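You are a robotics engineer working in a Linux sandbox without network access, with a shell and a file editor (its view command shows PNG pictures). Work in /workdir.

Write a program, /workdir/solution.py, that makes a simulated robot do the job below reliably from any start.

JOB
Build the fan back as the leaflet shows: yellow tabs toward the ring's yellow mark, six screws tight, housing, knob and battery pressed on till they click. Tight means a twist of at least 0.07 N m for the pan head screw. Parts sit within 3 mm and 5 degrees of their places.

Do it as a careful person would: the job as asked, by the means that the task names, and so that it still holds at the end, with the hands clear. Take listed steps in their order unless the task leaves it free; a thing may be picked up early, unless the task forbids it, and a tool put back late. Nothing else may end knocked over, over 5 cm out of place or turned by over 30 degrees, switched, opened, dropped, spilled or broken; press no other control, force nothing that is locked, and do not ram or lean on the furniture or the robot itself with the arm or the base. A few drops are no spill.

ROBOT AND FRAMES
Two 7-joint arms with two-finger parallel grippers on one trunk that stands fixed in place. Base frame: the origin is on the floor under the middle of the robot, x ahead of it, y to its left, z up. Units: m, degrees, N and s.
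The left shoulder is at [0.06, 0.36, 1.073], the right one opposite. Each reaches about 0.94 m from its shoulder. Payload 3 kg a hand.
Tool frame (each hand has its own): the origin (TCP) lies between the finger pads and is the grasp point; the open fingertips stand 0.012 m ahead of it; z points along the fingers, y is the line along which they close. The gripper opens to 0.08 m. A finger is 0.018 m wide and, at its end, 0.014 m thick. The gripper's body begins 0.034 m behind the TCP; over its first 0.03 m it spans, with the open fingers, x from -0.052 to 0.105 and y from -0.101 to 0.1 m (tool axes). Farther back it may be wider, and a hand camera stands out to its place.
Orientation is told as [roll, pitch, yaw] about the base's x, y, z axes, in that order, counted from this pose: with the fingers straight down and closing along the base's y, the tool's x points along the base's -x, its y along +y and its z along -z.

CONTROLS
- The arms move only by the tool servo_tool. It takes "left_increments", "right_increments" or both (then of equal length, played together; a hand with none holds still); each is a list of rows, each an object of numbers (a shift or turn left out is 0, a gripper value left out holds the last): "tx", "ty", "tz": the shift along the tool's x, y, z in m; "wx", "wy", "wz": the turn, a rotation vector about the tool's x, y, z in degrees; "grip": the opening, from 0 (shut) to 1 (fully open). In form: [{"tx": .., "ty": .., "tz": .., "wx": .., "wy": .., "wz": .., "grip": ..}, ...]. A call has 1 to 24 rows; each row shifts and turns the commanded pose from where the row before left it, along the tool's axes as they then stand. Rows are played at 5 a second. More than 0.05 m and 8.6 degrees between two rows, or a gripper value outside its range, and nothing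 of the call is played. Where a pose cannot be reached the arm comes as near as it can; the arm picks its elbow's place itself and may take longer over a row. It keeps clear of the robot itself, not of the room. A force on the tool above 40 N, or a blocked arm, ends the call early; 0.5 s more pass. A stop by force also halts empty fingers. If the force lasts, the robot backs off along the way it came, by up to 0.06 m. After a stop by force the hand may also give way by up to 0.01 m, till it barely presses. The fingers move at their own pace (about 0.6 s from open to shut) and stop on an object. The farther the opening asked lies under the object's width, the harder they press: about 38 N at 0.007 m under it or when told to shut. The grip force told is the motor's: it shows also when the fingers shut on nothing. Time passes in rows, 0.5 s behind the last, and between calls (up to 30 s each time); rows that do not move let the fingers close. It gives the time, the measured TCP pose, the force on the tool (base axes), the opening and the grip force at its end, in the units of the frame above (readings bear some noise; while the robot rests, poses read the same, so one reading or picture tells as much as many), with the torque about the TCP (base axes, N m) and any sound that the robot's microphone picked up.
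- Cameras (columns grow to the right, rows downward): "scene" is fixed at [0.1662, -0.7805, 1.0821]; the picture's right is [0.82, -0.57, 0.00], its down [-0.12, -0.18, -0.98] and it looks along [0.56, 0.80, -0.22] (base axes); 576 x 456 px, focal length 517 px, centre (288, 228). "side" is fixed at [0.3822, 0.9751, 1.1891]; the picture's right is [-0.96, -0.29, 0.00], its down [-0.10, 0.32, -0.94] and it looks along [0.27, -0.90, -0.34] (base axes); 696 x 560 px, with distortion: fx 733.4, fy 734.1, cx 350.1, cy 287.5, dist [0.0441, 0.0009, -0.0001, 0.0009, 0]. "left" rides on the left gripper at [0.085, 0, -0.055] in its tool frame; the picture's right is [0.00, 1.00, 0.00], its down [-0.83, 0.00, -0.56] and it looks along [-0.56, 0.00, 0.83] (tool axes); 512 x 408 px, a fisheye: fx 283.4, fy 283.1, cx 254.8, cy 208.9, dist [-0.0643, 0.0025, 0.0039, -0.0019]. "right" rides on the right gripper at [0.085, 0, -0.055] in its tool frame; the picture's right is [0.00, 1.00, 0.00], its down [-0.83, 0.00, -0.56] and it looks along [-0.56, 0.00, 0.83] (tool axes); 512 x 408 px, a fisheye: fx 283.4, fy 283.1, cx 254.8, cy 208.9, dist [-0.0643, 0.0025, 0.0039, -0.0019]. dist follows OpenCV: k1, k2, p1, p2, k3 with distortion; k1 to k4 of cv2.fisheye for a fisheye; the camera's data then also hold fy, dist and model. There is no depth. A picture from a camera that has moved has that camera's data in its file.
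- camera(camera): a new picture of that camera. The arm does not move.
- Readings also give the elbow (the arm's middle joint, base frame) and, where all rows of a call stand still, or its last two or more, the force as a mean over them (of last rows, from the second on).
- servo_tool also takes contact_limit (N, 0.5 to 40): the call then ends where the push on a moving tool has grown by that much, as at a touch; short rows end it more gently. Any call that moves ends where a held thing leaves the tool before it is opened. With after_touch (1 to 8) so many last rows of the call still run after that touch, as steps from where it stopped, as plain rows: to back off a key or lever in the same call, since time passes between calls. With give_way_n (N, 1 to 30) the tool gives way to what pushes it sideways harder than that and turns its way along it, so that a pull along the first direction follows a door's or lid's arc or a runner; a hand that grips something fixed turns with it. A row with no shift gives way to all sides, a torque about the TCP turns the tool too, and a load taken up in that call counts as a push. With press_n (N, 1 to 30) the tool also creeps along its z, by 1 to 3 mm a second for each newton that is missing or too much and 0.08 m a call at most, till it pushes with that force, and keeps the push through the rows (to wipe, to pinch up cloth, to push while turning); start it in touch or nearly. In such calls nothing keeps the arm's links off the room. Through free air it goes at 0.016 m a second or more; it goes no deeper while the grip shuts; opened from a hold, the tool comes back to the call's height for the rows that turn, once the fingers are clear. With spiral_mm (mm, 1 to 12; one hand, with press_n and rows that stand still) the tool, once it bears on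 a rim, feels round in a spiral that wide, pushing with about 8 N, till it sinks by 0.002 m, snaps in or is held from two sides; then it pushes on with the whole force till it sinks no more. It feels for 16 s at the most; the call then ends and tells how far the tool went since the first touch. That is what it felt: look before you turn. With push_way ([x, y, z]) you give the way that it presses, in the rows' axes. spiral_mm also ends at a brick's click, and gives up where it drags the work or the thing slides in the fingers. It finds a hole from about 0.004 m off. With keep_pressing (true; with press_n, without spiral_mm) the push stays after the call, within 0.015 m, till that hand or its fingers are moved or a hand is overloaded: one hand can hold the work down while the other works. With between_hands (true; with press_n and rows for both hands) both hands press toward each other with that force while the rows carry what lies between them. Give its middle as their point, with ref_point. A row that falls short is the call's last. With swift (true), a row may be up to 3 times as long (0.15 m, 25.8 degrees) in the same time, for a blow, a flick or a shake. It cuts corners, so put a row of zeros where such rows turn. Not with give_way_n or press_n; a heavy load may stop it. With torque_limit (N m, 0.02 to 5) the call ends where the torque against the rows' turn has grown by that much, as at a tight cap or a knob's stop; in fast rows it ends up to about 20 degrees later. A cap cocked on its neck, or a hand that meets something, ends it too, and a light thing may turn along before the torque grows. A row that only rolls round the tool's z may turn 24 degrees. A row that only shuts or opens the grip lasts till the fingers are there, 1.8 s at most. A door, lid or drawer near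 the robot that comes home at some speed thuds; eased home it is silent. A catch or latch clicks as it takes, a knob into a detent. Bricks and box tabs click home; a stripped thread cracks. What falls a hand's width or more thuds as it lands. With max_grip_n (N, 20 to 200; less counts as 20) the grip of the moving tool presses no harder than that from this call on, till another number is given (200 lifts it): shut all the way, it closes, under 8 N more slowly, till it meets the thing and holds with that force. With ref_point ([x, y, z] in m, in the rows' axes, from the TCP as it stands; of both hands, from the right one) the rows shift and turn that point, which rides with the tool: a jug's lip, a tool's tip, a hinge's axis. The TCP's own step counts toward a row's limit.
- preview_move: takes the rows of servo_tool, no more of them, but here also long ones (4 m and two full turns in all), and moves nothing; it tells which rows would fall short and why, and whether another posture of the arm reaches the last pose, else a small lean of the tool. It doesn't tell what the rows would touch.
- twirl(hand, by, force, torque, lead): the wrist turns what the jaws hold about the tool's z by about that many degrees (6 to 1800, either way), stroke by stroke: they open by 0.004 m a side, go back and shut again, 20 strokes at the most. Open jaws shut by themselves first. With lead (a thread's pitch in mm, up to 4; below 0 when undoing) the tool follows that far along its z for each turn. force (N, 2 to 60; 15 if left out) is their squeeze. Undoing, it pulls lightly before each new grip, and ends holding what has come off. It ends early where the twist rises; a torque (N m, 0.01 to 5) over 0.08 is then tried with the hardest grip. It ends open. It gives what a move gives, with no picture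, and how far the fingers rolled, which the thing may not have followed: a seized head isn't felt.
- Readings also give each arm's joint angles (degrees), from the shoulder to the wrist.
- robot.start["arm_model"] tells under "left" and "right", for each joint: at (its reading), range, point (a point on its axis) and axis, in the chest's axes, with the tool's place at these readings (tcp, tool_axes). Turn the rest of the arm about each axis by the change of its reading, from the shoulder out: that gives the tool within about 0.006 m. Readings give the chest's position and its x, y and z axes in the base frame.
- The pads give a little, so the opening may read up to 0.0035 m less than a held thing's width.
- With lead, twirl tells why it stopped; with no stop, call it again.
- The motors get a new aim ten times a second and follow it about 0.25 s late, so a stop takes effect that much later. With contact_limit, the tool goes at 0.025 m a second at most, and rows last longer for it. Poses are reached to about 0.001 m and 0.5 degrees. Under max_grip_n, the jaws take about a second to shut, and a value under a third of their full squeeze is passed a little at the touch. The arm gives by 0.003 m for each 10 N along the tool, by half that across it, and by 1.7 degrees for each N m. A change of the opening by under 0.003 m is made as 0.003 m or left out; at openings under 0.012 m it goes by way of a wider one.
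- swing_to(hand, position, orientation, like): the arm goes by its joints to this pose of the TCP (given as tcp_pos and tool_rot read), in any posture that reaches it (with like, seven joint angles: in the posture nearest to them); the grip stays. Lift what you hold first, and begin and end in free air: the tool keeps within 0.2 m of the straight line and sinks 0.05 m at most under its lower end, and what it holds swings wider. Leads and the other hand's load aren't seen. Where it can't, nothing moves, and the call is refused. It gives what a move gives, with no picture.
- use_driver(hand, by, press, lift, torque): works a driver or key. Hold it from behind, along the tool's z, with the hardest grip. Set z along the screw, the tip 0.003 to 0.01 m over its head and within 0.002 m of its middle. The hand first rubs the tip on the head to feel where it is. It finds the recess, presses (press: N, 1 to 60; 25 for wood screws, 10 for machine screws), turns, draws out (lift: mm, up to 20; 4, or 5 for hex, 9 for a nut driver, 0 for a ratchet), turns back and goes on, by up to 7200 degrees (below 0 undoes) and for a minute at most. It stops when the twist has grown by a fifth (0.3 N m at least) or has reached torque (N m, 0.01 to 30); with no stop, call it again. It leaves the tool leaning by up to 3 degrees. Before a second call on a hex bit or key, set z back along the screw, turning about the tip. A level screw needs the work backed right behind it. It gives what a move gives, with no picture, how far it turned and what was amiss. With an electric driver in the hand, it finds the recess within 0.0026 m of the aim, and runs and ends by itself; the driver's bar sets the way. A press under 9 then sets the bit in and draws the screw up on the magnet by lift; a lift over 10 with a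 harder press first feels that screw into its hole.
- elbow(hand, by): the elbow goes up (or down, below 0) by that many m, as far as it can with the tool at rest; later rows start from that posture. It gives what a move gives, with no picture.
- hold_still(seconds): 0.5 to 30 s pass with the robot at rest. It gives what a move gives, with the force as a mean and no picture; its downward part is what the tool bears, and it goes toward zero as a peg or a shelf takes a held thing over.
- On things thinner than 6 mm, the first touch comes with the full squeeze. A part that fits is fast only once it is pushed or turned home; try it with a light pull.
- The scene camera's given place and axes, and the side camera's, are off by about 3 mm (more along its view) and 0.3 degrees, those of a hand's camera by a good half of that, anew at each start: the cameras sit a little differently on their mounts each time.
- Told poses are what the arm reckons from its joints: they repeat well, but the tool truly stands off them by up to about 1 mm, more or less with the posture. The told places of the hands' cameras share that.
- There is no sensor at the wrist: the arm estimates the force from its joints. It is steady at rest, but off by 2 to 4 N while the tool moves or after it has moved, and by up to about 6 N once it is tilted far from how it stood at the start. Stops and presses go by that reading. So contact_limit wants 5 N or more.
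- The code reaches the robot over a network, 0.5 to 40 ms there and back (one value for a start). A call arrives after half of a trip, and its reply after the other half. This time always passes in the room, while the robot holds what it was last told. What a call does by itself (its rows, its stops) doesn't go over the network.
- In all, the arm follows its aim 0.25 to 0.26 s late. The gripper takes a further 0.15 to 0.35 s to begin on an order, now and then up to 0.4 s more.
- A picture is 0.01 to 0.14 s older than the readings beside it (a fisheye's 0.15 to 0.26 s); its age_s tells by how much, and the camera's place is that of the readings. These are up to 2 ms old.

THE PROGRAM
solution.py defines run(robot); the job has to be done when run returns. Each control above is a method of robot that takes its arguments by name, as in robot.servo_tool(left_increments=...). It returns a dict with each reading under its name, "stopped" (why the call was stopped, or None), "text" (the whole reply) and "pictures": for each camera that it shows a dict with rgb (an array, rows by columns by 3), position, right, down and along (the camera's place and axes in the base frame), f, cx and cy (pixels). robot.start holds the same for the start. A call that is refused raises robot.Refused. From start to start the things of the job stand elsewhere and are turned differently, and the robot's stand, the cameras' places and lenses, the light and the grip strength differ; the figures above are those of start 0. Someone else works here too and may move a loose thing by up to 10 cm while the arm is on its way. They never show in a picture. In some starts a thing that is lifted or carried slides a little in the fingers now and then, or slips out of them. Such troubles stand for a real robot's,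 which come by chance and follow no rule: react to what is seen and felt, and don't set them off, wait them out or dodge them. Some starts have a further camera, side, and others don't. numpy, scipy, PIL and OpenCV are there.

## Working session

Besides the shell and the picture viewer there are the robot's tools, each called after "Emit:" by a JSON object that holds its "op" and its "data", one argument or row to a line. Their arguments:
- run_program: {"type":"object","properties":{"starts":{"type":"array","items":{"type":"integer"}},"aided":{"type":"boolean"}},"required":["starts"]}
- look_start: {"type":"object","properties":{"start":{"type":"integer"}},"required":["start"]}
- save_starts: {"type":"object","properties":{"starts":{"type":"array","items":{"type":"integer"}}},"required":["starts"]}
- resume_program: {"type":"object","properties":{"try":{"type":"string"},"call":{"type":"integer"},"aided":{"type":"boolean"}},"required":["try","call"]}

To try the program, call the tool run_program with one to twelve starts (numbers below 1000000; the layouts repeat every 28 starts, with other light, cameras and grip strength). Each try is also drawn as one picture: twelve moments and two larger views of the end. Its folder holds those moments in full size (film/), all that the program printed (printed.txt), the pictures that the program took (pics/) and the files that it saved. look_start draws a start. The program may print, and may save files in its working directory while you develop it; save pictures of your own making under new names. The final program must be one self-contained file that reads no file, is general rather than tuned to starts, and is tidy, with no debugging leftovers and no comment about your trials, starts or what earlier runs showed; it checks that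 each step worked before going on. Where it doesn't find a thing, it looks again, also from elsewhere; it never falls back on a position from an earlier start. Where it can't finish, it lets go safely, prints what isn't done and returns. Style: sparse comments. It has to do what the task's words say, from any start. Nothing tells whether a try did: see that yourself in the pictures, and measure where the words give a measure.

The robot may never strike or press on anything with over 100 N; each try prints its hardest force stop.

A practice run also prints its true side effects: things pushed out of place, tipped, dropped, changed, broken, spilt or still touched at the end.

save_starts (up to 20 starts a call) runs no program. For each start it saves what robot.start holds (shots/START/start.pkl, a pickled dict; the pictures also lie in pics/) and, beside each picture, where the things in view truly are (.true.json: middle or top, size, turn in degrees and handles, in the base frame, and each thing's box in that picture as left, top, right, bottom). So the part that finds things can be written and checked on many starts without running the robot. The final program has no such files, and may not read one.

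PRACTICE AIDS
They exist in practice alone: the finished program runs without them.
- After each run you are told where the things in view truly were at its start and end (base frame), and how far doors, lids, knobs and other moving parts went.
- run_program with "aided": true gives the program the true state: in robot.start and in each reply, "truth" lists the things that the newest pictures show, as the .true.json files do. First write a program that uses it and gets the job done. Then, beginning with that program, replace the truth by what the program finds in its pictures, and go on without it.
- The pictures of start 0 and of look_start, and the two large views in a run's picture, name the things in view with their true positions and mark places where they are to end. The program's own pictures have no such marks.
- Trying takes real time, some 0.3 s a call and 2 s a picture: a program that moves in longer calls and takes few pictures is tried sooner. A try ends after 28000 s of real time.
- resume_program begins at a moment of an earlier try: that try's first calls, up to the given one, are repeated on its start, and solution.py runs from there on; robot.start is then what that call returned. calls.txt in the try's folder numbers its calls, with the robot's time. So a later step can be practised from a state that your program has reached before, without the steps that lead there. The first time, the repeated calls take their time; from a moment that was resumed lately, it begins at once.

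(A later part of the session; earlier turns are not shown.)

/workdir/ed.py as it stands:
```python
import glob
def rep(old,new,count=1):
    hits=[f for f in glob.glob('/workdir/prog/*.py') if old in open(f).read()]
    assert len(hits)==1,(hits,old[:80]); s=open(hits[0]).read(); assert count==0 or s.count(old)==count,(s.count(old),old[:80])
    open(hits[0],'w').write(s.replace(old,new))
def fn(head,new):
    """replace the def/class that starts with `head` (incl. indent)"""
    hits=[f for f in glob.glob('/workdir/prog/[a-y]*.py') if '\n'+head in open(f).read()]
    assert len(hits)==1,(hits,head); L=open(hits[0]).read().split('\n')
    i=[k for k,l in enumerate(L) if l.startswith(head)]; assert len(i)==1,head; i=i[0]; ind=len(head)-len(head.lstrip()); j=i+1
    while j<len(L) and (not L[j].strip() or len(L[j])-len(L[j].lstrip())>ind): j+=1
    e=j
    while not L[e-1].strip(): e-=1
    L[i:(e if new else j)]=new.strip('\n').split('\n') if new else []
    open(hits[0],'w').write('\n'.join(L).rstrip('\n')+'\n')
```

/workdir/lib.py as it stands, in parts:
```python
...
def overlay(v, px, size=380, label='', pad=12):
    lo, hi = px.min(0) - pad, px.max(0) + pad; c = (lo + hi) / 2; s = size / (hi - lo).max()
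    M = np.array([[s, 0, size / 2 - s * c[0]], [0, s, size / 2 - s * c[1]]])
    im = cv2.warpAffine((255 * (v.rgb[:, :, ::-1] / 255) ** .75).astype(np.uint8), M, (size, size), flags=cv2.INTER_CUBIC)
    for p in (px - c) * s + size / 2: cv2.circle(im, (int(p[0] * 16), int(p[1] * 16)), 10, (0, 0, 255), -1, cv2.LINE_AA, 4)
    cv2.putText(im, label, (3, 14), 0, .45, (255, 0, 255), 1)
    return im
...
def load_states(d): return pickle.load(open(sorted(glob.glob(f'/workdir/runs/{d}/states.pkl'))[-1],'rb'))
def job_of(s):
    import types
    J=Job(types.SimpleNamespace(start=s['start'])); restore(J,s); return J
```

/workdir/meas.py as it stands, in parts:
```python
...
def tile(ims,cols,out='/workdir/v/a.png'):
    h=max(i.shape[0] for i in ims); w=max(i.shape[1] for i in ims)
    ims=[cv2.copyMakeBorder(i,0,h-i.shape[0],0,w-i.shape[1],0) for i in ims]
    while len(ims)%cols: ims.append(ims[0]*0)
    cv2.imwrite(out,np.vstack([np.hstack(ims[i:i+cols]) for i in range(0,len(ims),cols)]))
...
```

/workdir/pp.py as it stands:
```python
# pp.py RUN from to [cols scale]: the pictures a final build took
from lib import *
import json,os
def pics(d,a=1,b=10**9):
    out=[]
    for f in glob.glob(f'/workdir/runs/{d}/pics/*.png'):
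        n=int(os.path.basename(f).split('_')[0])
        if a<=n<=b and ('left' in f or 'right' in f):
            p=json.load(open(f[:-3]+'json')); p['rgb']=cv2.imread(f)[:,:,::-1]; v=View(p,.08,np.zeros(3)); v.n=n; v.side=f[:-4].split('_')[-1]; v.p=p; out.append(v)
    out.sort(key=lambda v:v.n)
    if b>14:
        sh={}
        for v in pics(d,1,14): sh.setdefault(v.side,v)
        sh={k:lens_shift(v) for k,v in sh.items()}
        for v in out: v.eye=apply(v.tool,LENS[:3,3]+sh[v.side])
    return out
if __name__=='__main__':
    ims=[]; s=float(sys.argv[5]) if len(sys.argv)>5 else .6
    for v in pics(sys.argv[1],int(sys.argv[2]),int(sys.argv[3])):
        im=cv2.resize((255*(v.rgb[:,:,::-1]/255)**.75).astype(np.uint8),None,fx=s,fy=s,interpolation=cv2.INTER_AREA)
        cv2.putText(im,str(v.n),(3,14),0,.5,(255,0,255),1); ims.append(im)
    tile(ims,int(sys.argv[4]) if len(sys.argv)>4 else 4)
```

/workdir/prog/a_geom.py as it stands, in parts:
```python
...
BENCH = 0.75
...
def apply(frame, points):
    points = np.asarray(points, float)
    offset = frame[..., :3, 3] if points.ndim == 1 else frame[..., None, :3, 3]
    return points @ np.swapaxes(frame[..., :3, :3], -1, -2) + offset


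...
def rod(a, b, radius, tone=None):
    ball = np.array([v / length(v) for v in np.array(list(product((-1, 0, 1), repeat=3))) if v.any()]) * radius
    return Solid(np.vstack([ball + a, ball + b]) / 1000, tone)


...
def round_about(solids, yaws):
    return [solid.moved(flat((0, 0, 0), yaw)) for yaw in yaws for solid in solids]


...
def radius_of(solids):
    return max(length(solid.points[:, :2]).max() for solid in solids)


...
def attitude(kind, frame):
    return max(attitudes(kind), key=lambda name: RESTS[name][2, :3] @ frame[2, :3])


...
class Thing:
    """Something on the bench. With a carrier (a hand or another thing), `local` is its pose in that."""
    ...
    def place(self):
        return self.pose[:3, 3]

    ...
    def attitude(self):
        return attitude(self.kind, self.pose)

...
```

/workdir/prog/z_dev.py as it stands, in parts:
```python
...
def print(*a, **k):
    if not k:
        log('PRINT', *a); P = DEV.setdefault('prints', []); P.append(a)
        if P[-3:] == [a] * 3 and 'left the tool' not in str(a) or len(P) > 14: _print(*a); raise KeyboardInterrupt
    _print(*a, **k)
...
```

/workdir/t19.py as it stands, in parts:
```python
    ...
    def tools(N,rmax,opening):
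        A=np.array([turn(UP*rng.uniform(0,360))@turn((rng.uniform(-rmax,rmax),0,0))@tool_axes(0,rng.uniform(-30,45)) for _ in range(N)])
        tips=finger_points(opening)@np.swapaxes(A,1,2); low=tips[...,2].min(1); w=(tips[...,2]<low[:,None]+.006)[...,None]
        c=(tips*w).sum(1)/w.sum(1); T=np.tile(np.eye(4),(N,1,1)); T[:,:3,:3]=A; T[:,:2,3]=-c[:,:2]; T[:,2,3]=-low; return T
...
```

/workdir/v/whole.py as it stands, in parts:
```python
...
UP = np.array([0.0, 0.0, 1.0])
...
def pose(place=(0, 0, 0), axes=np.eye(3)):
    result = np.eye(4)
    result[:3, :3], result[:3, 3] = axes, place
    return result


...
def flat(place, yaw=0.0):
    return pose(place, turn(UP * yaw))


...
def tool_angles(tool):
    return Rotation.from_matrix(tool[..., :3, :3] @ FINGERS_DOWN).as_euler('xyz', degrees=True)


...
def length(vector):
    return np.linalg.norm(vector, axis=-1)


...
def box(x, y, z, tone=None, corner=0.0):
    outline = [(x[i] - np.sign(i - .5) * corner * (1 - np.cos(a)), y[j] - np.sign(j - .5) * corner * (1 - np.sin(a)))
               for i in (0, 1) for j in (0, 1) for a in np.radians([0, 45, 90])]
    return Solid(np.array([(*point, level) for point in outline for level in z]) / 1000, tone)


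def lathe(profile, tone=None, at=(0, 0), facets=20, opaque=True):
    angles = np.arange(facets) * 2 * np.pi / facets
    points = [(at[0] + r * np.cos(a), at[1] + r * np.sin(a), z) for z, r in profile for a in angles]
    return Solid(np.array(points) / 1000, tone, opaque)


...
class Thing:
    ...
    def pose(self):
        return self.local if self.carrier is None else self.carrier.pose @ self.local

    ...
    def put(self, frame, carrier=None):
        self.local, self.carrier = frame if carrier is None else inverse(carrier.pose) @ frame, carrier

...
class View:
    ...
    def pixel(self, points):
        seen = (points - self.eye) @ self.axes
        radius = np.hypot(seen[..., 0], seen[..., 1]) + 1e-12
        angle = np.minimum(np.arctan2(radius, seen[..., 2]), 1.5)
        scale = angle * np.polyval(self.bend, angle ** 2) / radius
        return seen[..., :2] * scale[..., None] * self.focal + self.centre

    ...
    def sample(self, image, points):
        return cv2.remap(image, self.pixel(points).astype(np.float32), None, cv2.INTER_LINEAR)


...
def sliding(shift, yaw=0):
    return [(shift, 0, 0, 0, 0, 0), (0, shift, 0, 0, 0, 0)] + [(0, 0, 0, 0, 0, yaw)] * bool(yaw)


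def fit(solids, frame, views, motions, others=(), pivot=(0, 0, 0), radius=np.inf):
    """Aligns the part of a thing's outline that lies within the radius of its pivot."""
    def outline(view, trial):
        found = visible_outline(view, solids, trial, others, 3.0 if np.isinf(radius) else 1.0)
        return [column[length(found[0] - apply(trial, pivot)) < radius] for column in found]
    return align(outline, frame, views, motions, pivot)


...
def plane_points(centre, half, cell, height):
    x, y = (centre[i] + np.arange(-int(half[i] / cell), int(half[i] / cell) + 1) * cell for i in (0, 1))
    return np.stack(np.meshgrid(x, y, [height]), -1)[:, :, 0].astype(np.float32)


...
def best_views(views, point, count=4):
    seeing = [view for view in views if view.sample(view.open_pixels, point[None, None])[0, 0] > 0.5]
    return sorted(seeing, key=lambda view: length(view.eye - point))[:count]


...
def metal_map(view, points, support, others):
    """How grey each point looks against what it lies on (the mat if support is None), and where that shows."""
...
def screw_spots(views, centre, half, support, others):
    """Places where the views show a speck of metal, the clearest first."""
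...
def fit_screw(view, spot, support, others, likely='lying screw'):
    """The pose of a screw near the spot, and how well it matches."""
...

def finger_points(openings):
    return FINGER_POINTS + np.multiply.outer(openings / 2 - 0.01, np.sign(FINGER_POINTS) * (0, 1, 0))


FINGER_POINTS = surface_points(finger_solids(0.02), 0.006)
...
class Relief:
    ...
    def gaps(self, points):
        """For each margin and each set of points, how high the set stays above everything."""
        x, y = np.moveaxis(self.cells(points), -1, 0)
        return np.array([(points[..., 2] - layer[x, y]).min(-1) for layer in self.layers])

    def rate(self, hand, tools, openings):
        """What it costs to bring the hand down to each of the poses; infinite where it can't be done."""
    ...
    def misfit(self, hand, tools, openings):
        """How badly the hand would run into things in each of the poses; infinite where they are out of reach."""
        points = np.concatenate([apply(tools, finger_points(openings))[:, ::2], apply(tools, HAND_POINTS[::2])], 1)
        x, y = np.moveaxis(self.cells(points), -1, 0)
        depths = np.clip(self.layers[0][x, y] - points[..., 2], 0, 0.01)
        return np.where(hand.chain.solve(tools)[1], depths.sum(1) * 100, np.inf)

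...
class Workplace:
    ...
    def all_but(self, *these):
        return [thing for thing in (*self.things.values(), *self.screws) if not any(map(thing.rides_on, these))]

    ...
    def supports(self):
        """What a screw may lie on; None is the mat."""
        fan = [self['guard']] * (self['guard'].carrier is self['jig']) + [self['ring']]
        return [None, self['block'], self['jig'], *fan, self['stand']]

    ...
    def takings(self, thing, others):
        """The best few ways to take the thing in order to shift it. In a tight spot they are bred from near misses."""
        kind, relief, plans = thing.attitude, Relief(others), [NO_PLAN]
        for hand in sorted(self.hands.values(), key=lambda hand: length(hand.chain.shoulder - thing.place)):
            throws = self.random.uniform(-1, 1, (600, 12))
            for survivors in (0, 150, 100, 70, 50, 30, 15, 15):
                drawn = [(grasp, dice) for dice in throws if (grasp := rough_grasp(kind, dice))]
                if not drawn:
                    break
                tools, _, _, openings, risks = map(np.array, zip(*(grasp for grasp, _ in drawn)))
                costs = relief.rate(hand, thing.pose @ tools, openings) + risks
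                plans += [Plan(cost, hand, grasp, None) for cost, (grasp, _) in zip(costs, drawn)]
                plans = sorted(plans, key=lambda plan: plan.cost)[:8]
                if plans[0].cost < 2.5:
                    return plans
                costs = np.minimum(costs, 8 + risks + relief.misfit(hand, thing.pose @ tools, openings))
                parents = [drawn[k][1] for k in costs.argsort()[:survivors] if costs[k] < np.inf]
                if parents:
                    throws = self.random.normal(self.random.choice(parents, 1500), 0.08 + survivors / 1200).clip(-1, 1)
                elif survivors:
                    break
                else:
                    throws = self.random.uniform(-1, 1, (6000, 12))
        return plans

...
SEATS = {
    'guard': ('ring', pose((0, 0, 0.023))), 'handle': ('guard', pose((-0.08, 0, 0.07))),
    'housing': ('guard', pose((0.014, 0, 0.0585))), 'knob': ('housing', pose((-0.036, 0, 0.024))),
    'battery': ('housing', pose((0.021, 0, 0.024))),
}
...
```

View /workdir/v/a.png

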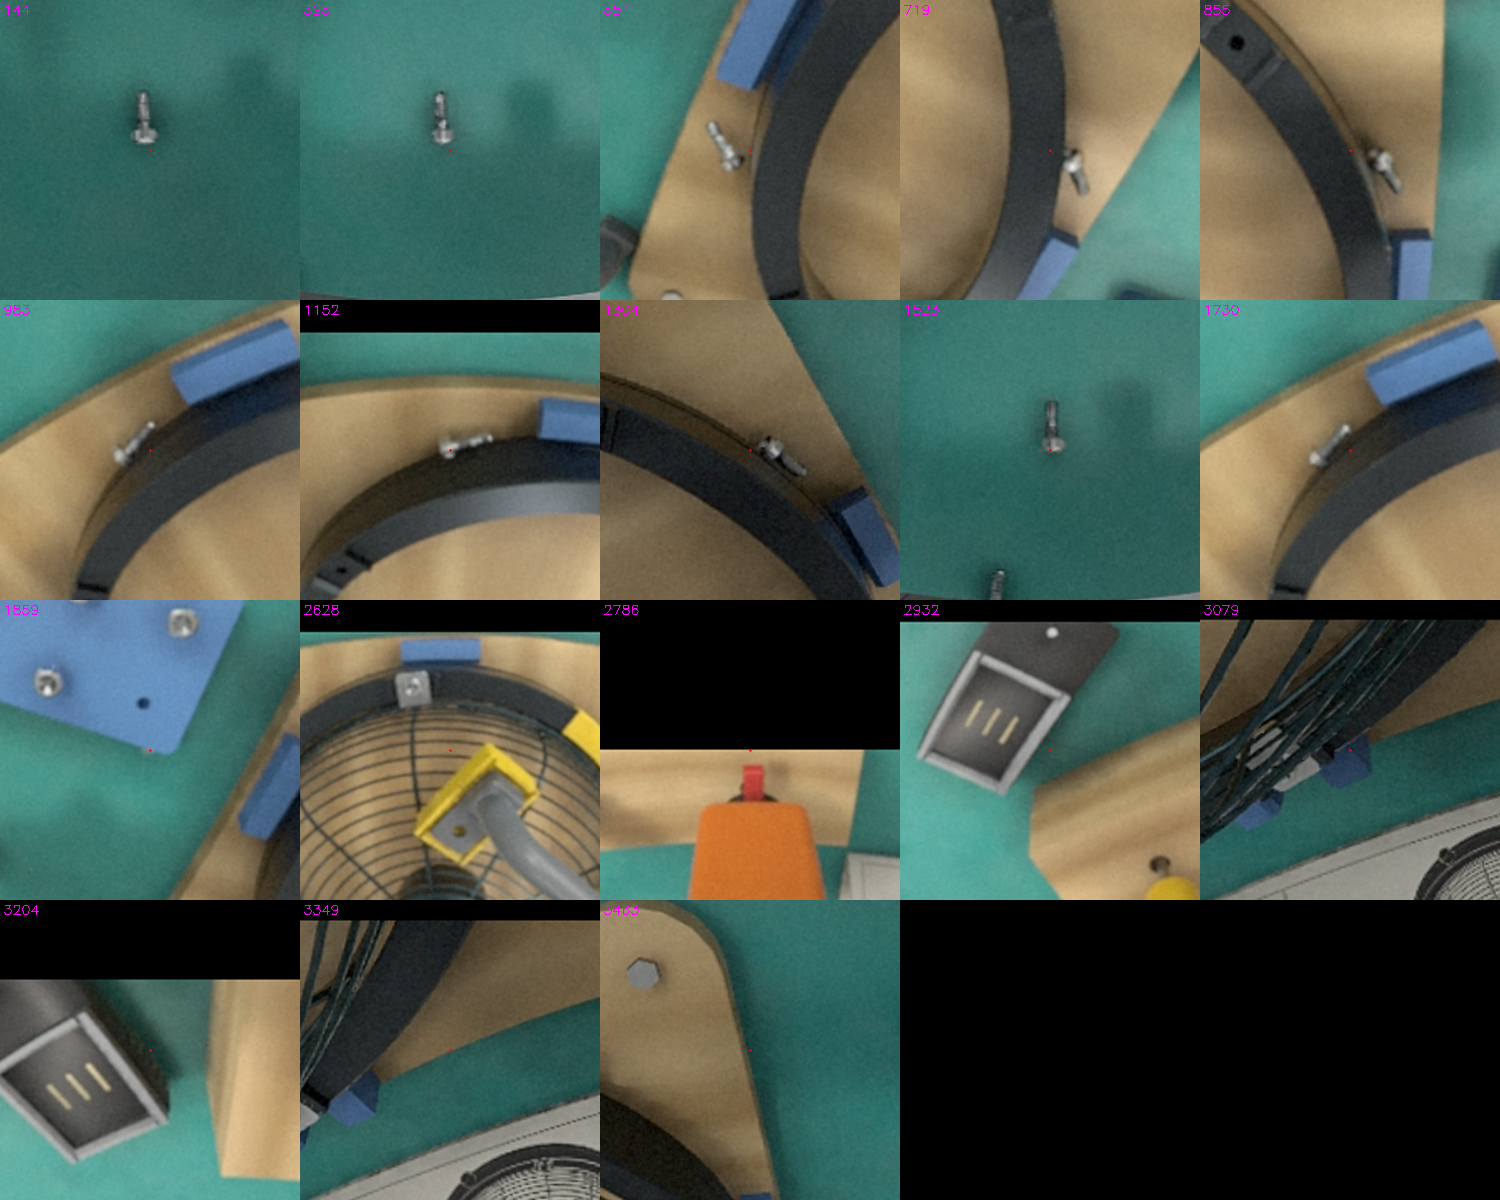

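```bash
cd /workdir && cat > t56.py <<'E'
from pp import *
A=pics('050_start252'); N=[v.n for v in A]; V={v.n:v for v in A}
J=job_of(load_states('052_start252')['states'][0]); J.screws=[]
def found(views,screws=()):
    out=[]; centre,half=J['jig'].place[:2],(.35,.65)
    for support in J.supports():
        others=[t for t in J.all_but() if t is not support]
        region=(centre,half) if support is None else (support.place,(radius_of(support.solids),)*2)
        for spot in screw_spots(views,*region,support,others)[:9]:
            R=[fit_screw(v,spot,support,others) for v in best_views(views,spot)]
            f,s=max(R,key=lambda r:r[1],default=(None,0))
            if s>.55: out.append((support and support.kind,(apply(f,(0,0,.009))*1000).round().astype(int).tolist(),attitude('screw',f)[0],[round(float(r[1]),2) for r in R]))
    return out
if __name__=='__main__':
  for n in (420,577,1007,2647):
    i=N.index(n); print(n)
    for r in found(A[i:i+8]): print('  ',r)
  for n in (554,719,855,983,1152,1304,1730):
    for sup,p in (('ring',(.803,-.025,.79)),('jig',(.8,-.04,.765))):
        f,s=fit_screw(V[n],np.array(p),J[sup],J.all_but(J[sup])); print(n,sup,f is not None and ((apply(f,(0,0,.009))*1000).round().tolist(),attitude('screw',f)[0]),round(s,2),end=' | ')
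    print()
E
export OMP_NUM_THREADS=1 OPENBLAS_NUM_THREADS=1; python3 t56.py; grep -n -A6 "^    'ring'\|^    'jig'" prog/a_geom.py; sed -n 136,245p prog/d_plan.py
```

```text
420
   (None, [790, -246, 754], 'l', [0.88, 0.94, 0.89, 0.9])
   (None, [566, 9, 754], 'l', [0.94, 0.93, 0.89, 0.84])
   (None, [693, -388, 754], 'l', [0.59, 0.0, 0.8, 0.0])
   (None, [927, -346, 754], 'l', [0.56, 0.66, 0.0, 0.74])
   ('block', [710, -167, 771], 's', [0.97, 0.97, 0.98, 0.94])
   ('block', [740, -137, 771], 's', [0.97, 0.99, 0.97, 0.95])
   ('jig', [802, -42, 766], 'l', [0.89, 0.82, 0.9, 0.47])
   ('ring', [788, 226, 793], 'l', [0.56, 0.58, 0.69, 0.61])
   ('ring', [644, 174, 793], 'l', [0.55, 0.0, 0.0, 0.0])
   ('ring', [805, -24, 793], 'l', [0.67, 0.0, 0.0, 0.0])
577
   (None, [789, -247, 754], 'l', [0.91, 0.94, 0.91, 0.88])
   (None, [567, 7, 754], 'l', [0.9, 0.93, 0.88, 0.82])
   (None, [594, 196, 754], 'l', [0.61, 0.0, 0.0, 0.6])
   ('block', [710, -167, 771], 's', [0.95, 0.96, 0.97, 0.98])
   ('block', [740, -137, 771], 's', [0.98, 0.99, 0.99, 0.94])
   ('jig', [798, -41, 766], 'l', [0.89, 0.76, 0.85, 0.39])
   ('ring', [786, 226, 793], 'l', [0.59, 0.57, 0.7, 0.0])
   ('ring', [805, -23, 793], 'l', [0.64, 0.0, 0.0, 0.0])
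   ('ring', [749, -33, 793], 'l', [0.0, 0.0, 0.62, 0.0])
   ('ring', [626, 121, 793], 'l', [0.0, 0.59, 0.55, 0.67])
1007
   (None, [788, -246, 754], 'l', [0.92, 0.91, 0.86, 0.9])
   (None, [567, 7, 754], 'l', [0.93, 0.93, 0.88, 0.9])
   (None, [689, -386, 754], 'l', [0.63, 0.0, 0.0, 0.0])
   (None, [895, 272, 754], 'l', [0.0, 0.61, 0.0, 0.83])
   ('block', [710, -167, 771], 's', [0.96, 0.96, 0.97, 0.94])
   ('block', [740, -137, 771], 's', [0.98, 0.98, 0.96, 0.94])
   ('jig', [799, -37, 766], 'l', [0.74, 0.84, 0.83, 0.63])
   ('ring', [812, -24, 793], 'l', [0.62, 0.0, 0.0, 0.79])
   ('ring', [700, -29, 793], 'l', [0.0, 0.0, 0.0, 0.58])
   ('ring', [718, -28, 793], 'l', [0.0, 0.0, 0.0, 0.56])
   ('ring', [875, 88, 793], 'l', [0.0, 0.0, 0.0, 0.61])
   ('ring', [876, 93, 793], 'l', [0.0, 0.0, 0.0, 0.64])
2647
   (None, [694, -387, 754], 'l', [0.57, 0.0, 0.79, 0.0])
   (None, [664, -400, 754], 'l', [0.69, 0.0, 0.0, 0.0])
   ('jig', [770, 55, 766], 'l', [0.71, 0.0, 0.0, 0.7])
   ('jig', [868, 9, 766], 'l', [0.67, 0.88, 0.8, 0.66])
   ('jig', [822, 181, 766], 'l', [0.65, 0.62, 0.82, 0.0])
   ('jig', [636, 179, 766], 'l', [0.78, 0.77, 0.65, 0.82])
   ('jig', [647, 139, 766], 'l', [0.67, 0.62, 0.64, 0.61])
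   ('ring', [625, 85, 793], 'l', [0.0, 0.8, 0.5, 0.67])
   ('ring', [784, -4, 793], 'l', [0.0, 0.0, 0.0, 0.83])
   ('ring', [717, 73, 793], 'l', [0.67, 0.76, 0.69, 0.44])
   ('ring', [878, 111, 793], 'l', [0.71, 0.0, 0.67, 0.77])
   ('ring', [756, 37, 798], 'i', [0.52, 0.82, 0.65, 0.0])
   ('ring', [657, 191, 793], 'l', [0.54, 0.0, 0.66, 0.0])
   ('ring', [718, 73, 793], 'l', [0.0, 0.0, 0.77, 0.46])
554 ring False 0.0 | 554 jig ([801.0, -42.0, 766.0], 'l') 0.95 | 
719 ring ([775.0, -27.0, 793.0], 'l') 0.69 | 719 jig ([799.0, -40.0, 766.0], 'l') 0.79 | 
855 ring ([775.0, -28.0, 793.0], 'l') 0.88 | 855 jig ([800.0, -37.0, 766.0], 'l') 0.89 | 
983 ring False 0.0 | 983 jig ([799.0, -37.0, 766.0], 'l') 0.82 | 
1152 ring ([798.0, -25.0, 793.0], 'l') 0.81 | 1152 jig ([800.0, -36.0, 766.0], 'l') 0.71 | 
1304 ring False 0.0 | 1304 jig ([800.0, -34.0, 766.0], 'l') 0.72 | 
1730 ring False 0.0 | 1730 jig ([800.0, -36.0, 766.0], 'l') 0.78 | 
204:    'jig': [box((-155, 155), (-158, 158), (0, 12), WARM, 27),
205-            *round_about([box((139, 151), (-21, 21), (12, 29)), box((-25, 25), (139, 158), (12, 29)),
206-                          *(lathe([(12, 7), (16, 7)], at=(132.5, y)) for y in (-135, 135))], (0, 180))],
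207:    'ring': [*(arc((122, 138), (a, a + 7.5), (0, 27), DARK) for a in np.arange(0, 360, 7.5)),
208-             arc((122, 138), (170.2, 180, 189.8), (27.3, 29.5), YELLOW),
209-             *round_about([bore(130, 0, 27, 2.2), *(box((122, 138), y, (27, 31)) for y in ((-12, -9), (9, 12)))],
210-                          (45, 135, 225, 315))],
211-    'guard': [lathe([(0, 120.5), (20, 120.5), (40, 115), (58.2, 98)], facets=48, opaque=False),
212-              lathe([(57, 36), (58.5, 36)], ANY, facets=32), box((-22, 22), (-18, 18), (58.9, 73.3), ANY),
213-              *(box((-103.3, -56.7), (y - 12.7, y + 12.7), (55, 74), YELLOW) for y in (-45, 45)),
HAND_POINTS = np.vstack([surface_points(HAND_SOLIDS[:4], 0.012), surface_points(HAND_SOLIDS[4:], 0.024)])
HAND_PROFILE = np.array([(-57, 0, -37), (-9.5, 0, 13), (9.5, 0, 13), (117, 0, -42)]) / 1000
PITCHED_TOOLS = np.array([pose(axes=tool_axes(0, pitch)) for pitch in range(-46, 57, 2)])


class Relief:
    """How high the things on the bench stand, each widened by several margins."""
    CELL, CORNER, SIZE = 0.0015, np.array([0.0, -0.85]), np.array([900, 1150])
    MARGINS = (0.0015, 0.0045, 0.009, 0.018)
    LIFTS = (0, 0.015, 0.032, 0.055, 0.085, 0.12, 0.17, 0.23, 0.3)

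    def __init__(self, things, floor=BENCH):
        heights = np.full(self.SIZE, floor, np.float32)
        for thing in things:
            frame = thing.pose
            for solid in thing.solids:
                corners = apply(frame, solid.points)
                cells = self.cells(corners)
                low, high = cells.min(0), cells.max(0) + 1
                x, y = (self.CORNER[i] + np.arange(low[i], high[i]) * self.CELL for i in (0, 1))
                top = np.full(high - low, corners[:, 2].max())
                for a, b, c, d in solid.planes @ inverse(frame):
                    if c > 0.1:
                        top = np.minimum(top, -(a * x[:, None] + b * y + d) / c)
                inside = cv2.fillConvexPoly(np.zeros(top.shape, np.uint8), cv2.convexHull((cells - low)[:, ::-1]), 1)
                patch = heights[low[0]:high[0], low[1]:high[1]]
                patch[:] = np.maximum(patch, top * inside)
        self.layers = [cv2.dilate(heights, cv2.getStructuringElement(
            cv2.MORPH_ELLIPSE, (2 * round(margin / self.CELL) + 1,) * 2)) for margin in self.MARGINS]

    def cells(self, points):
        return np.clip((points[..., :2] - self.CORNER) / self.CELL + 0.5, 0, self.SIZE - 1).astype(np.int32)

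    def gaps(self, points):
        """For each margin and each set of points, how high the set stays above everything."""
        x, y = np.moveaxis(self.cells(points), -1, 0)
        return np.array([(points[..., 2] - layer[x, y]).min(-1) for layer in self.layers])

    def rate(self, hand, tools, openings):
        """What it costs to bring the hand down to each of the poses; infinite where it can't be done."""
        chain, costs = hand.chain, np.full(len(tools), np.inf)
        live = np.flatnonzero((length(tools[:, :2, 3] - chain.shoulder[:2]) < 0.94) & (tools[:, 2, 2] < -0.55))
        live = live[self.gaps(apply(tools[live], HAND_POINTS[::11]))[0] > 0.002]
        fingers = self.gaps(apply(tools[live], finger_points(np.resize(openings, len(tools))[live]))) < -0.0005
        costs[live], live = (0, 1.0, 0.4, 0.1) @ fingers + np.where(fingers[0], np.inf, 0), live[~fingers[0]]
        body = self.gaps(apply(tools[live], HAND_POINTS)) < np.array([[0.002], [0.003], [0.0045], [0.006]])
        costs[live] += (0, 1.5, 0.6, 0.25) @ body + np.where(body[0], np.inf, 0)
        live = live[~body[0]]
        if len(live):
            (joints, reached), (raised, leaves) = (chain.solve(shifted(tools[live], UP * lift)) for lift in (0, 0.06))
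            reached &= leaves & (self.gaps(chain.underside(joints))[3] > 0.01)
            costs[live] += np.where(reached, (chain.strain(joints) + chain.strain(raised)) / 2, np.inf)
        for miss in hand.misses:
            costs += 2 * ((length((tools - miss)[:, :2, 3]) < 0.015) & (angle_between(tools, miss) < 20))
        wrists = apply(tools, (0, 0, -0.25))[:, :2]
        room = np.minimum(wrists[:, 0] - 0.1, length(wrists - chain.shoulder[:2] * (1, -1)) - 0.22)
        costs += np.where(room > 0, 30 * np.maximum(0.09 - room, 0), np.inf)
        return costs + 12 * np.maximum(np.abs(tools[:, 1, 3] - chain.shoulder[1]) - 0.6, 0)

    def rate_grasps(self, hand, frames, choices, placing=False):
        """Costs of taking a thing from each frame (rows), or of leaving it there, by each grasp (columns)."""
        keys = [(*grasp.after.flat, release_of(grasp)) if placing else (*grasp.before.flat, grasp.opening)
                for grasp in choices]
        keys, columns = np.unique(keys, axis=0, return_inverse=True)
        tools = frames[:, None] @ keys[:, :16].reshape(-1, 4, 4)
        return self.rate(hand, tools.reshape(-1, 4, 4), keys[:, 16]).reshape(len(frames), -1)[:, columns.ravel()]

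    def misfit(self, hand, tools, openings):
        """How badly the hand would run into things in each of the poses; infinite where they are out of reach."""
        points = np.concatenate([apply(tools, finger_points(openings))[:, ::2], apply(tools, HAND_POINTS[::2])], 1)
        x, y = np.moveaxis(self.cells(points), -1, 0)
        depths = np.clip(self.layers[0][x, y] - points[..., 2], 0, 0.01)
        return np.where(hand.chain.solve(tools)[1], depths.sum(1) * 100, np.inf)

    def passable(self, chain, first, last, points, margin):
        """Whether the arm, with those points of the tool, can swing from one posture to the other."""
        joints = np.linspace(first, last, int(np.abs(last - first).max() / 3) + 3)
        tools = chain.forward(joints)[0]
        places = tools[:, :3, 3]
        return (length(places - np.linspace(places[0], places[-1], len(places))).max() < 0.17
                and places[:, 2].min() > places[[0, -1], 2].min() - 0.04
                and self.gaps(apply(tools, points))[margin].min() > 0.012
                and self.gaps(chain.underside(joints))[3].min() > 0.01)

    def route(self, hand, goal, points):
        """Poses, each with its posture, that lead from above where the hand is to above the goal."""
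        chain, ends = hand.chain, []
        postures = hand.reading('joint angles'), chain.solve(goal[None])[0][0]
        for tool, near in zip((hand.aim, goal), postures):
            tools = np.array([shifted(tool, UP * lift) for lift in self.LIFTS])
            joints, reached = chain.solve(tools, 0, near)
            ends.append(list(zip(tools, joints))[:1 + np.argmin([*reached[1:], False])])
        raised = np.array([(q[0], 0, 0, 100, 0, 80, q[6]) for q in (postures[0], np.mean(postures, 0), postures[1])])
        raised = list(zip(chain.forward(raised)[0], raised))
        pairs = sorted(product(*ends), key=lambda pair: pair[0][0][2, 3] + pair[1][0][2, 3])
        routes = [[first, *via, last] for via in ([], raised[1:2], raised) for first, last in pairs]
        aside = np.random.default_rng(0).normal(np.mean(postures, 0), 14, (400, 7)).clip(*chain.limits.T)
        routes += [[ends[0][-1], via, ends[1][-1]] for via in zip(chain.forward(aside)[0], aside)]
        for margin, route in product((3, 1), routes) if self.gaps(apply(goal, points))[0] > -0.003 else ():
            if all(self.passable(chain, a, b, points, margin) for (_, a), (_, b) in pairwise(route)):
                return route
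        raise NoRoom(f'there is no way for the {hand.side} arm')


def release_of(grasp):
    return min(grasp.opening, grasp.widths[1] + 0.009)
```

```bash
cd /workdir && python3 - <<'E'
from ed import *
rep("""def finger_points(openings):
    return FINGER_POINTS + np.multiply.outer(openings / 2 - 0.01, np.sign(FINGER_POINTS) * (0, 1, 0))
""","""def finger_points(*openings):
    return np.concatenate([FINGER_POINTS + np.multiply.outer(opening / 2 - 0.01, np.sign(FINGER_POINTS) * (0, 1, 0))
                           for opening in openings], -2)
""")
rep("def rate(self, hand, tools, openings):","def rate(self, hand, tools, *openings):")
rep("""        fingers = self.gaps(apply(tools[live], finger_points(np.resize(openings, len(tools))[live]))) < -0.0005
""","""        fingers = finger_points(*(np.resize(opening, len(tools))[live] for opening in openings))
        fingers = self.gaps(apply(tools[live], fingers)) < -0.0005
""")
rep("def misfit(self, hand, tools, openings):","def misfit(self, hand, tools, *openings):")
rep("apply(tools, finger_points(openings))[:, ::2]","apply(tools, finger_points(*openings))[:, ::2]")
rep("""                tools, _, _, openings, risks = map(np.array, zip(*(grasp for grasp, _ in drawn)))
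                costs = relief.rate(hand, thing.pose @ tools, openings) + risks
""","""                tools, _, widths, openings, risks = map(np.array, zip(*(grasp for grasp, _ in drawn)))
                trial = hand, thing.pose @ tools, openings, widths[:, 0] + 0.004
                costs = relief.rate(*trial) + risks
""")
rep("8 + risks + relief.misfit(hand, thing.pose @ tools, openings))","8 + risks + relief.misfit(*trial))")
E
cat > t57.py <<'E'
from t56 import *
J['guard'].put(flat((.756,.099,.785),50),J['jig']); J['ring'].put(flat((.756,.099,.762),50),J['guard']); J['handle'].put(J['guard'].pose@SEATS['handle'][1],J['guard'])
p=np.array((.542,-.127,.753))
if __name__=='__main__':
  for n in (2647,2813,2942,3355):
    i=N.index(n); S=[v for v in A[i:i+24] if abs(v.eye[2]-1.12)<.012][:15]; print(n,len(S))
    for r in found(S): print('  ',r)
  S=[v for v in A[N.index(2647):] if abs(v.eye[2]-1.12)<.012][:15]
  tile([overlay(v,v.pixel(p[None]+(0,.02,0)),300,str(v.n),25) for v in best_views(S,p,8)],4)
E
export OMP_NUM_THREADS=1 OPENBLAS_NUM_THREADS=1; python3 t57.py
```

```text
2647 15
   ('jig', [868, 8, 766], 'l', [0.71, 0.9, 0.8, 0.87])
   ('jig', [642, 184, 766], 'l', [0.86, 0.73, 0.87, 0.73])
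2813 15
   ('jig', [870, 13, 766], 'l', [0.7, 0.86, 0.85, 0.89])
   ('jig', [647, 192, 766], 'l', [0.89, 0.8, 0.85, 0.75])
2942 15
   (None, [812, -336, 754], 'l', [0.0, 0.68, 0.56, 0.7])
   (None, [915, 106, 754], 'l', [0.0, 0.66, 0.0, 0.0])
   ('jig', [869, 10, 766], 'l', [0.69, 0.78, 0.89, 0.88])
   ('jig', [646, 190, 766], 'l', [0.86, 0.78, 0.8, 0.73])
   ('guard', [814, 152, 847], 'l', [0.0, 0.0, 0.57, 0.89])
3355 15
   (None, [859, -373, 754], 'l', [0.55, 0.54, 0.0, 0.0])
   ('jig', [868, 9, 766], 'l', [0.73, 0.88, 0.83, 0.83])
   ('jig', [646, 191, 766], 'l', [0.89, 0.77, 0.72, 0.77])
```

View /workdir/v/a.png

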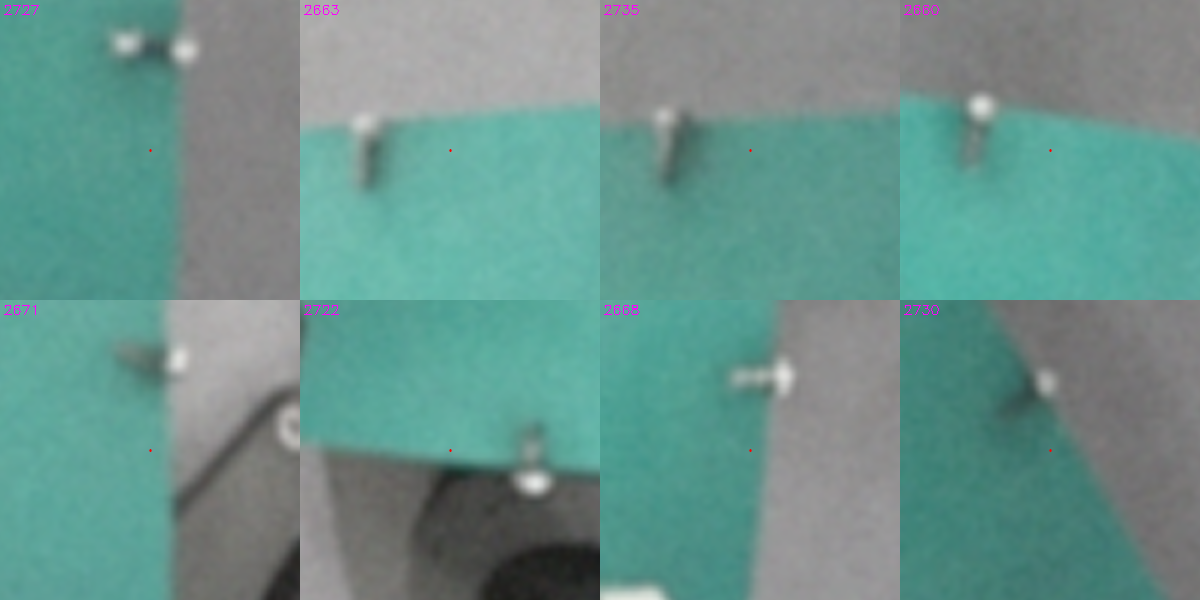

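```bash
cd /workdir && cat > t58.py <<'E'
from t57 import *
ims=[]
S=A[N.index(2647):]
for s in (1,-1):
    L=lathe([(0,7),(16,7)],at=(0,143*s)); p=apply(J['ring'].pose,L.points); seen=[]
    for v in best_views(S,p.mean(0),40):
        if all(length(v.eye-e)>.05 for e in seen) and len(seen)<4: seen.append(v.eye); ims.append(overlay(v,v.pixel(p),300,str(v.n),14))
B=pics('050_start270')
st=[i for i,v in enumerate(B) if v.side=='left' and abs(v.eye[2]-1.12)<.01 and abs(tool_angles(v.tool)[1]-20)<2 and abs(tool_angles(v.tool)[2])<2]
for i in st[2:6]:
    v=B[i-1]; print(v.n,v.tool[:3,3].round(3),tool_angles(v.tool).round()); ims.append(overlay(v,v.pixel(v.tool[None,:3,3]-UP*.09),300,str(v.n),130))
tile(ims,4)
E
export OMP_NUM_THREADS=1 OPENBLAS_NUM_THREADS=1; python3 t58.py
```

```text
829 [ 0.642 -0.243  0.836] [ -0.  15. -75.]
887 [ 0.641 -0.169  0.85 ] [  0. -10.  90.]
931 [ 0.647 -0.168  0.851] [  0. -11.  90.]
985 [ 0.641 -0.169  0.849] [ -0. -10.  88.]
```

View /workdir/v/a.png

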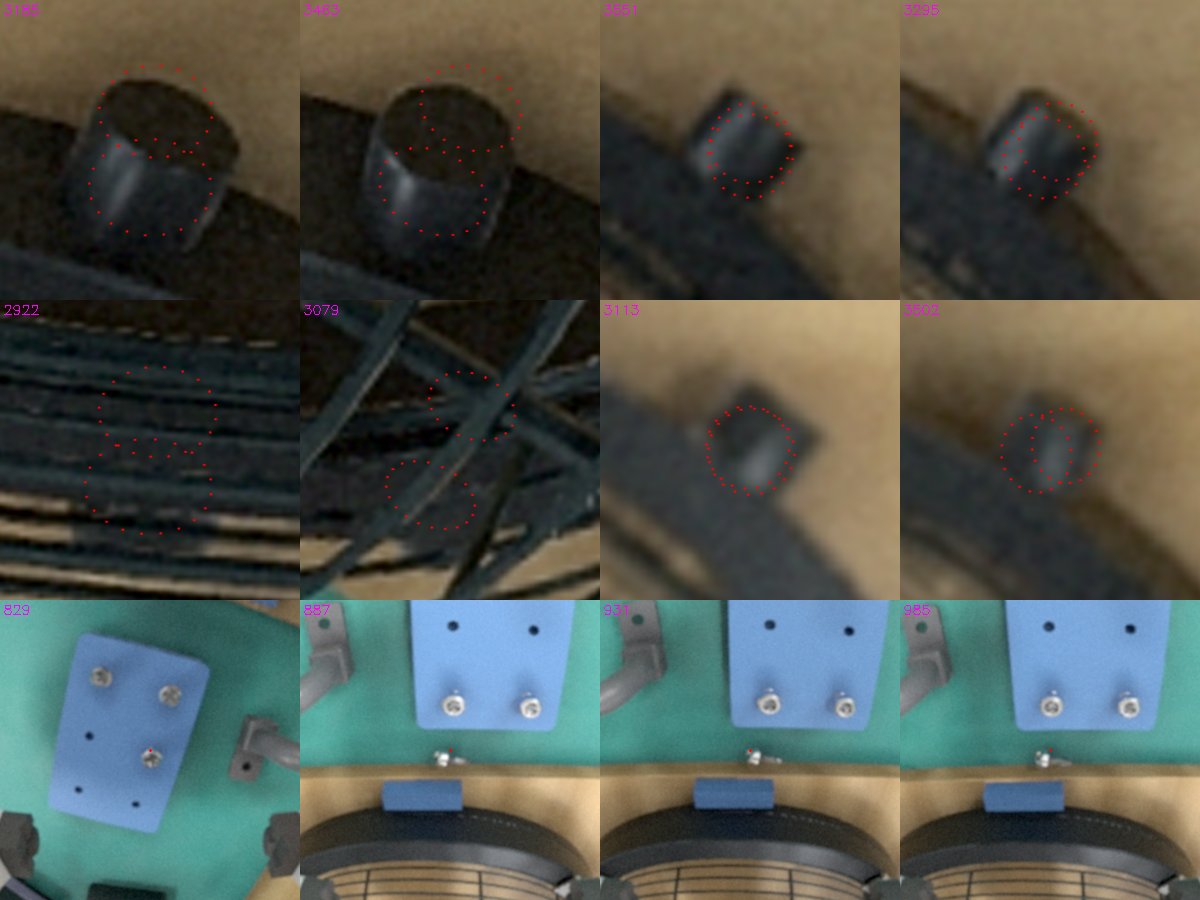

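```bash
cd /workdir && sed -n '/^def box/,/^def handle_half/p' prog/a_geom.py; python3 - <<'E'
from ed import *
rep("""                          (45, 135, 225, 315))],
    'guard'""","""                          (45, 135, 225, 315)),
             *round_about([rod((137, 0, 13.5), (150, 0, 13.5), 8.5)], (90, 270))],
    'guard'""")
E
cat > t59.py <<'E'
from t57 import *
ims=[]; S=A[N.index(2647):]
for L in J['ring'].solids[-2:]:
    p=apply(J['ring'].pose,L.points); seen=[]
    for v in best_views(S,p.mean(0),40):
        if all(length(v.eye-e)>.05 for e in seen) and len(seen)<4: seen.append(v.eye); ims.append(overlay(v,v.pixel(p),250,str(v.n),14))
for n in (2647,2942):
    i=N.index(n); print(found([v for v in A[i:i+24] if abs(v.eye[2]-1.12)<.012][:15]))
B={v.n:v for v in pics('050_start270')}
jig=Thing('jig',flat((.655,0,BENCH),-90)); ring=Thing('ring',flat((.655,0,BENCH+.012),-90)); blk=Thing('block',flat((.625,-.235,BENCH),0))
v=[v for v in B.values() if v.side=='left' and 30<v.n<50][0]; jig.put(fit(jig.solids,jig.pose,[v],sliding(.005,4),[ring])[0]); print(v.n,jig.place)
p=np.array((.641,-.164,.754))
for n in B:
    if 835<n<1060 and best_views([B[n]],p):
        f,s=fit_screw(B[n],p,None,[jig,ring,blk])
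        if f is not None: print(n,(apply(f,(0,0,.014))*1000).round(1),attitude('screw',f)[0],round(s,2),(B[n].eye-p).round(2))
for n in (887,931):
    P=plane_points(p,(.03,.03),.0003,BENCH+.003); m,c=metal_map(B[n],P,None,[jig,ring,blk]); ims+=[B[n].sample(B[n].rgb,P)[:,:,::-1].astype(np.uint8),(np.dstack([m,m,m+.4*~c])*255).astype(np.uint8)]
tile(ims,4)
E
export OMP_NUM_THREADS=1 OPENBLAS_NUM_THREADS=1; python3 t59.py
```

```text
def box(x, y, z, tone=None, corner=0.0):
    outline = [(x[i] - np.sign(i - .5) * corner * (1 - np.cos(a)), y[j] - np.sign(j - .5) * corner * (1 - np.sin(a)))
               for i in (0, 1) for j in (0, 1) for a in np.radians([0, 45, 90])]
    return Solid(np.array([(*point, level) for point in outline for level in z]) / 1000, tone)


def lathe(profile, tone=None, at=(0, 0), facets=20, opaque=True):
    angles = np.arange(facets) * 2 * np.pi / facets
    points = [(at[0] + r * np.cos(a), at[1] + r * np.sin(a), z) for z, r in profile for a in angles]
    return Solid(np.array(points) / 1000, tone, opaque)


def bore(x, y, z, radius, tone=DARK):
    return lathe([(z + .25, radius), (z + .3, radius)], tone, (x, y), 12)


def rod(a, b, radius, tone=None):
    ball = np.array([v / length(v) for v in np.array(list(product((-1, 0, 1), repeat=3))) if v.any()]) * radius
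    return Solid(np.vstack([ball + a, ball + b]) / 1000, tone)


def arc(radii, angles, z, tone=None):
    points = [(r * np.cos(a), r * np.sin(a), level) for r in radii for a in np.radians(angles) for level in z]
    return Solid(np.array(points) / 1000, tone)


def round_about(solids, yaws):
    return [solid.moved(flat((0, 0, 0), yaw)) for yaw in yaws for solid in solids]


def handle_half(side):
Still running in the background as job /tmp/bash_jobs.1000/a0b36b62ff63 (pid 7167).
```

View /workdir/v/a.png

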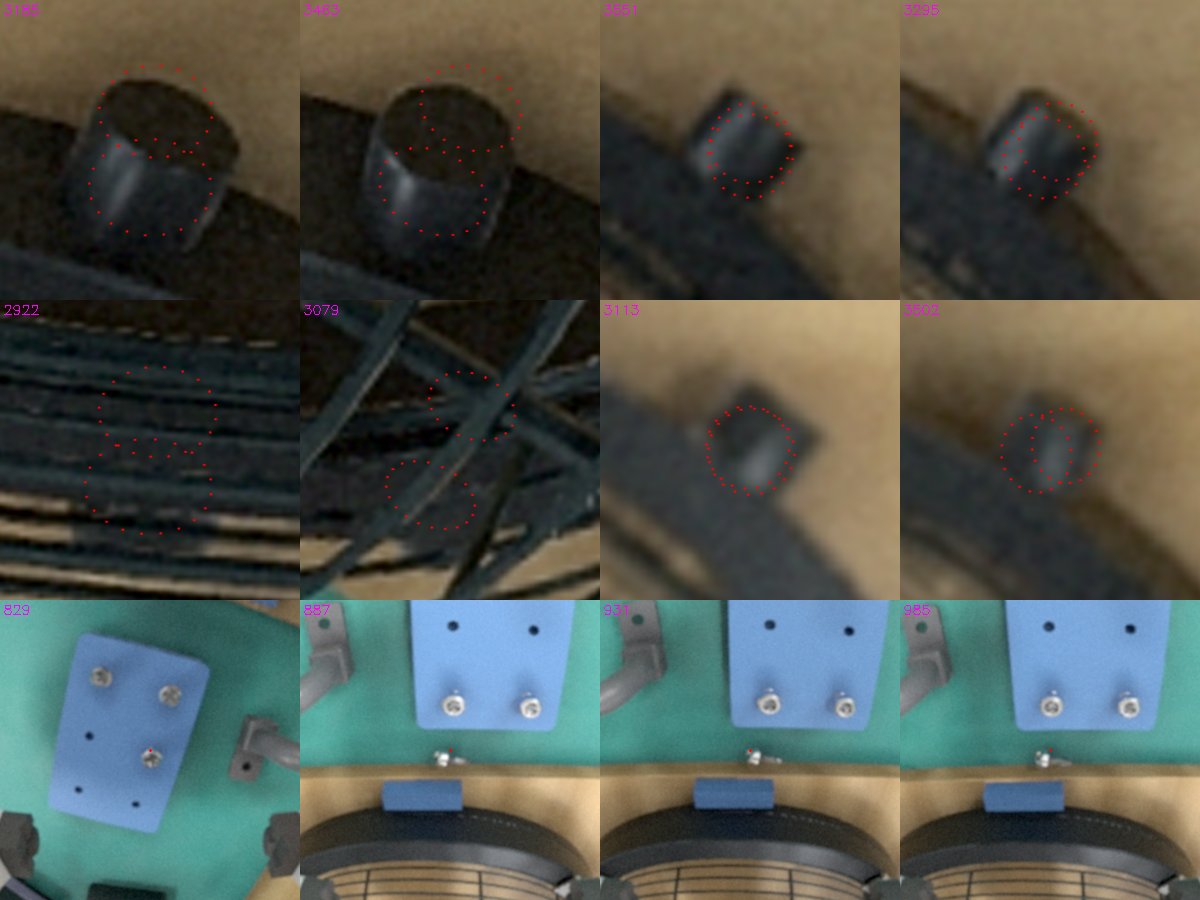

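```bash
J=/tmp/bash_jobs.1000/a0b36b62ff63; tail -n +31 $J/stdout; cat $J/stderr $J/rc; free -m; ps aux --sort=-rss | head -4 | cut -c1-160
```

```text
def handle_half(side):
bash: line 273:  7172 Killed                     python3 t59.py
137
               total        used        free      shared  buff/cache   available
Mem:            3984         300        3744          13         127        3684
Swap:              0           0           0
USER       PID %CPU %MEM    VSZ   RSS TTY      STAT START   TIME COMMAND
root         1  0.5  0.3  66712 14132 ?        S<Ll Jan03   2:37 /process_api --firecracker-init --addr 0.0.0.0:2024 --max-ws-buffer-size 32768 --block-local-co
agent     7310  0.0  0.1   7112  4224 ?        R    03:43   0:00 ps aux --sort=-rss
```

```bash
cd /workdir && python3 - <<'E'
from ed import *
rep("*round_about([rod((137, 0, 13.5), (150, 0, 13.5), 8.5)], (90, 270))]","*round_about([box((138, 151), (-8.5, 8.5), (5, 22))], (90, 270))]")
s=open('t56.py').read().replace("pics('050_start252')","pics('050_start252',2640,3100)"); open('t56.py','w').write(s)
s=open('t59.py').read().replace("pics('050_start270')","pics('050_start270',30,50)+pics('050_start270',835,1060)"); open('t59.py','w').write(s)
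E
export OMP_NUM_THREADS=1 OPENBLAS_NUM_THREADS=1; ulimit -v 3500000; timeout 200 python3 t59.py
```

```text
[]
[(None, [812, -336, 754], 'l', [0.0, 0.68, 0.56, 0.7]), (None, [915, 106, 754], 'l', [0.0, 0.66, 0.0, 0.0]), ('guard', [814, 152, 847], 'l', [0.0, 0.0, 0.57, 0.89])]
45 [ 6.54186334e-01 -2.42289096e-04  7.50000000e-01]
861 [ 645.9 -161.8  754.5] l 0.78 [-0.19 -0.24  0.37]
864 [ 643.8 -161.7  754.5] l 0.9 [-0.19  0.06  0.37]
870 [ 645.  -162.   754.5] l 0.68 [ 0.01 -0.29  0.37]
873 [ 644.1 -161.2  754.5] l 0.89 [0.01 0.01 0.37]
878 [ 641.9 -163.7  754.5] l 0.81 [0.16 0.12 0.37]
881 [ 643.9 -160.8  754.5] l 0.85 [ 0.16 -0.09  0.37]
887 [ 645.7 -160.7  754.5] l 0.69 [ 0.   -0.1   0.14]
907 [ 646.7 -163.1  754.5] l 0.77 [-0.21 -0.28  0.37]
911 [ 643.9 -162.4  754.5] l 0.88 [-0.19  0.08  0.37]
916 [ 644.9 -161.9  754.5] l 0.73 [ 0.02 -0.27  0.37]
919 [ 643.9 -161.3  754.5] l 0.85 [0.01 0.02 0.37]
924 [ 643.5 -161.6  754.5] l 0.89 [0.14 0.04 0.37]
927 [ 643.7 -161.5  754.5] l 0.91 [ 0.17 -0.04  0.37]
931 [ 644.9 -160.   754.5] l 0.62 [ 0.01 -0.1   0.14]
951 [ 646.6 -163.2  754.5] l 0.87 [-0.18 -0.23  0.37]
954 [ 645.1 -162.   754.5] l 0.87 [-0.24  0.04  0.37]
959 [ 644.4 -161.6  754.5] l 0.62 [ 0.04 -0.32  0.37]
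962 [ 644.4 -161.2  754.5] l 0.84 [-0.02  0.01  0.37]
967 [ 641.1 -163.   754.5] l 0.71 [0.17 0.13 0.37]
970 [ 644.7 -160.8  754.5] l 0.85 [ 0.18 -0.07  0.37]
978 [ 646.  -161.   754.5] l 0.89 [-0.1  -0.03  0.13]
985 [ 645.5 -160.7  754.5] l 0.64 [-0.   -0.1   0.14]
1005 [ 645.7 -162.6  754.5] l 0.84 [-0.16 -0.23  0.37]
1009 [ 644.9 -162.2  754.5] l 0.9 [-0.19  0.07  0.37]
1014 [ 645.1 -161.   754.5] l 0.61 [ 0.09 -0.3   0.37]
1017 [ 643.6 -161.4  754.5] l 0.9 [0.01 0.02 0.37]
1022 [ 642.  -162.6  754.5] l 0.88 [0.19 0.09 0.37]
1025 [ 642.9 -161.5  754.5] l 0.85 [ 0.21 -0.09  0.37]
1031 [ 645.3 -160.6  754.5] l 0.67 [ 0.   -0.1   0.14]
```

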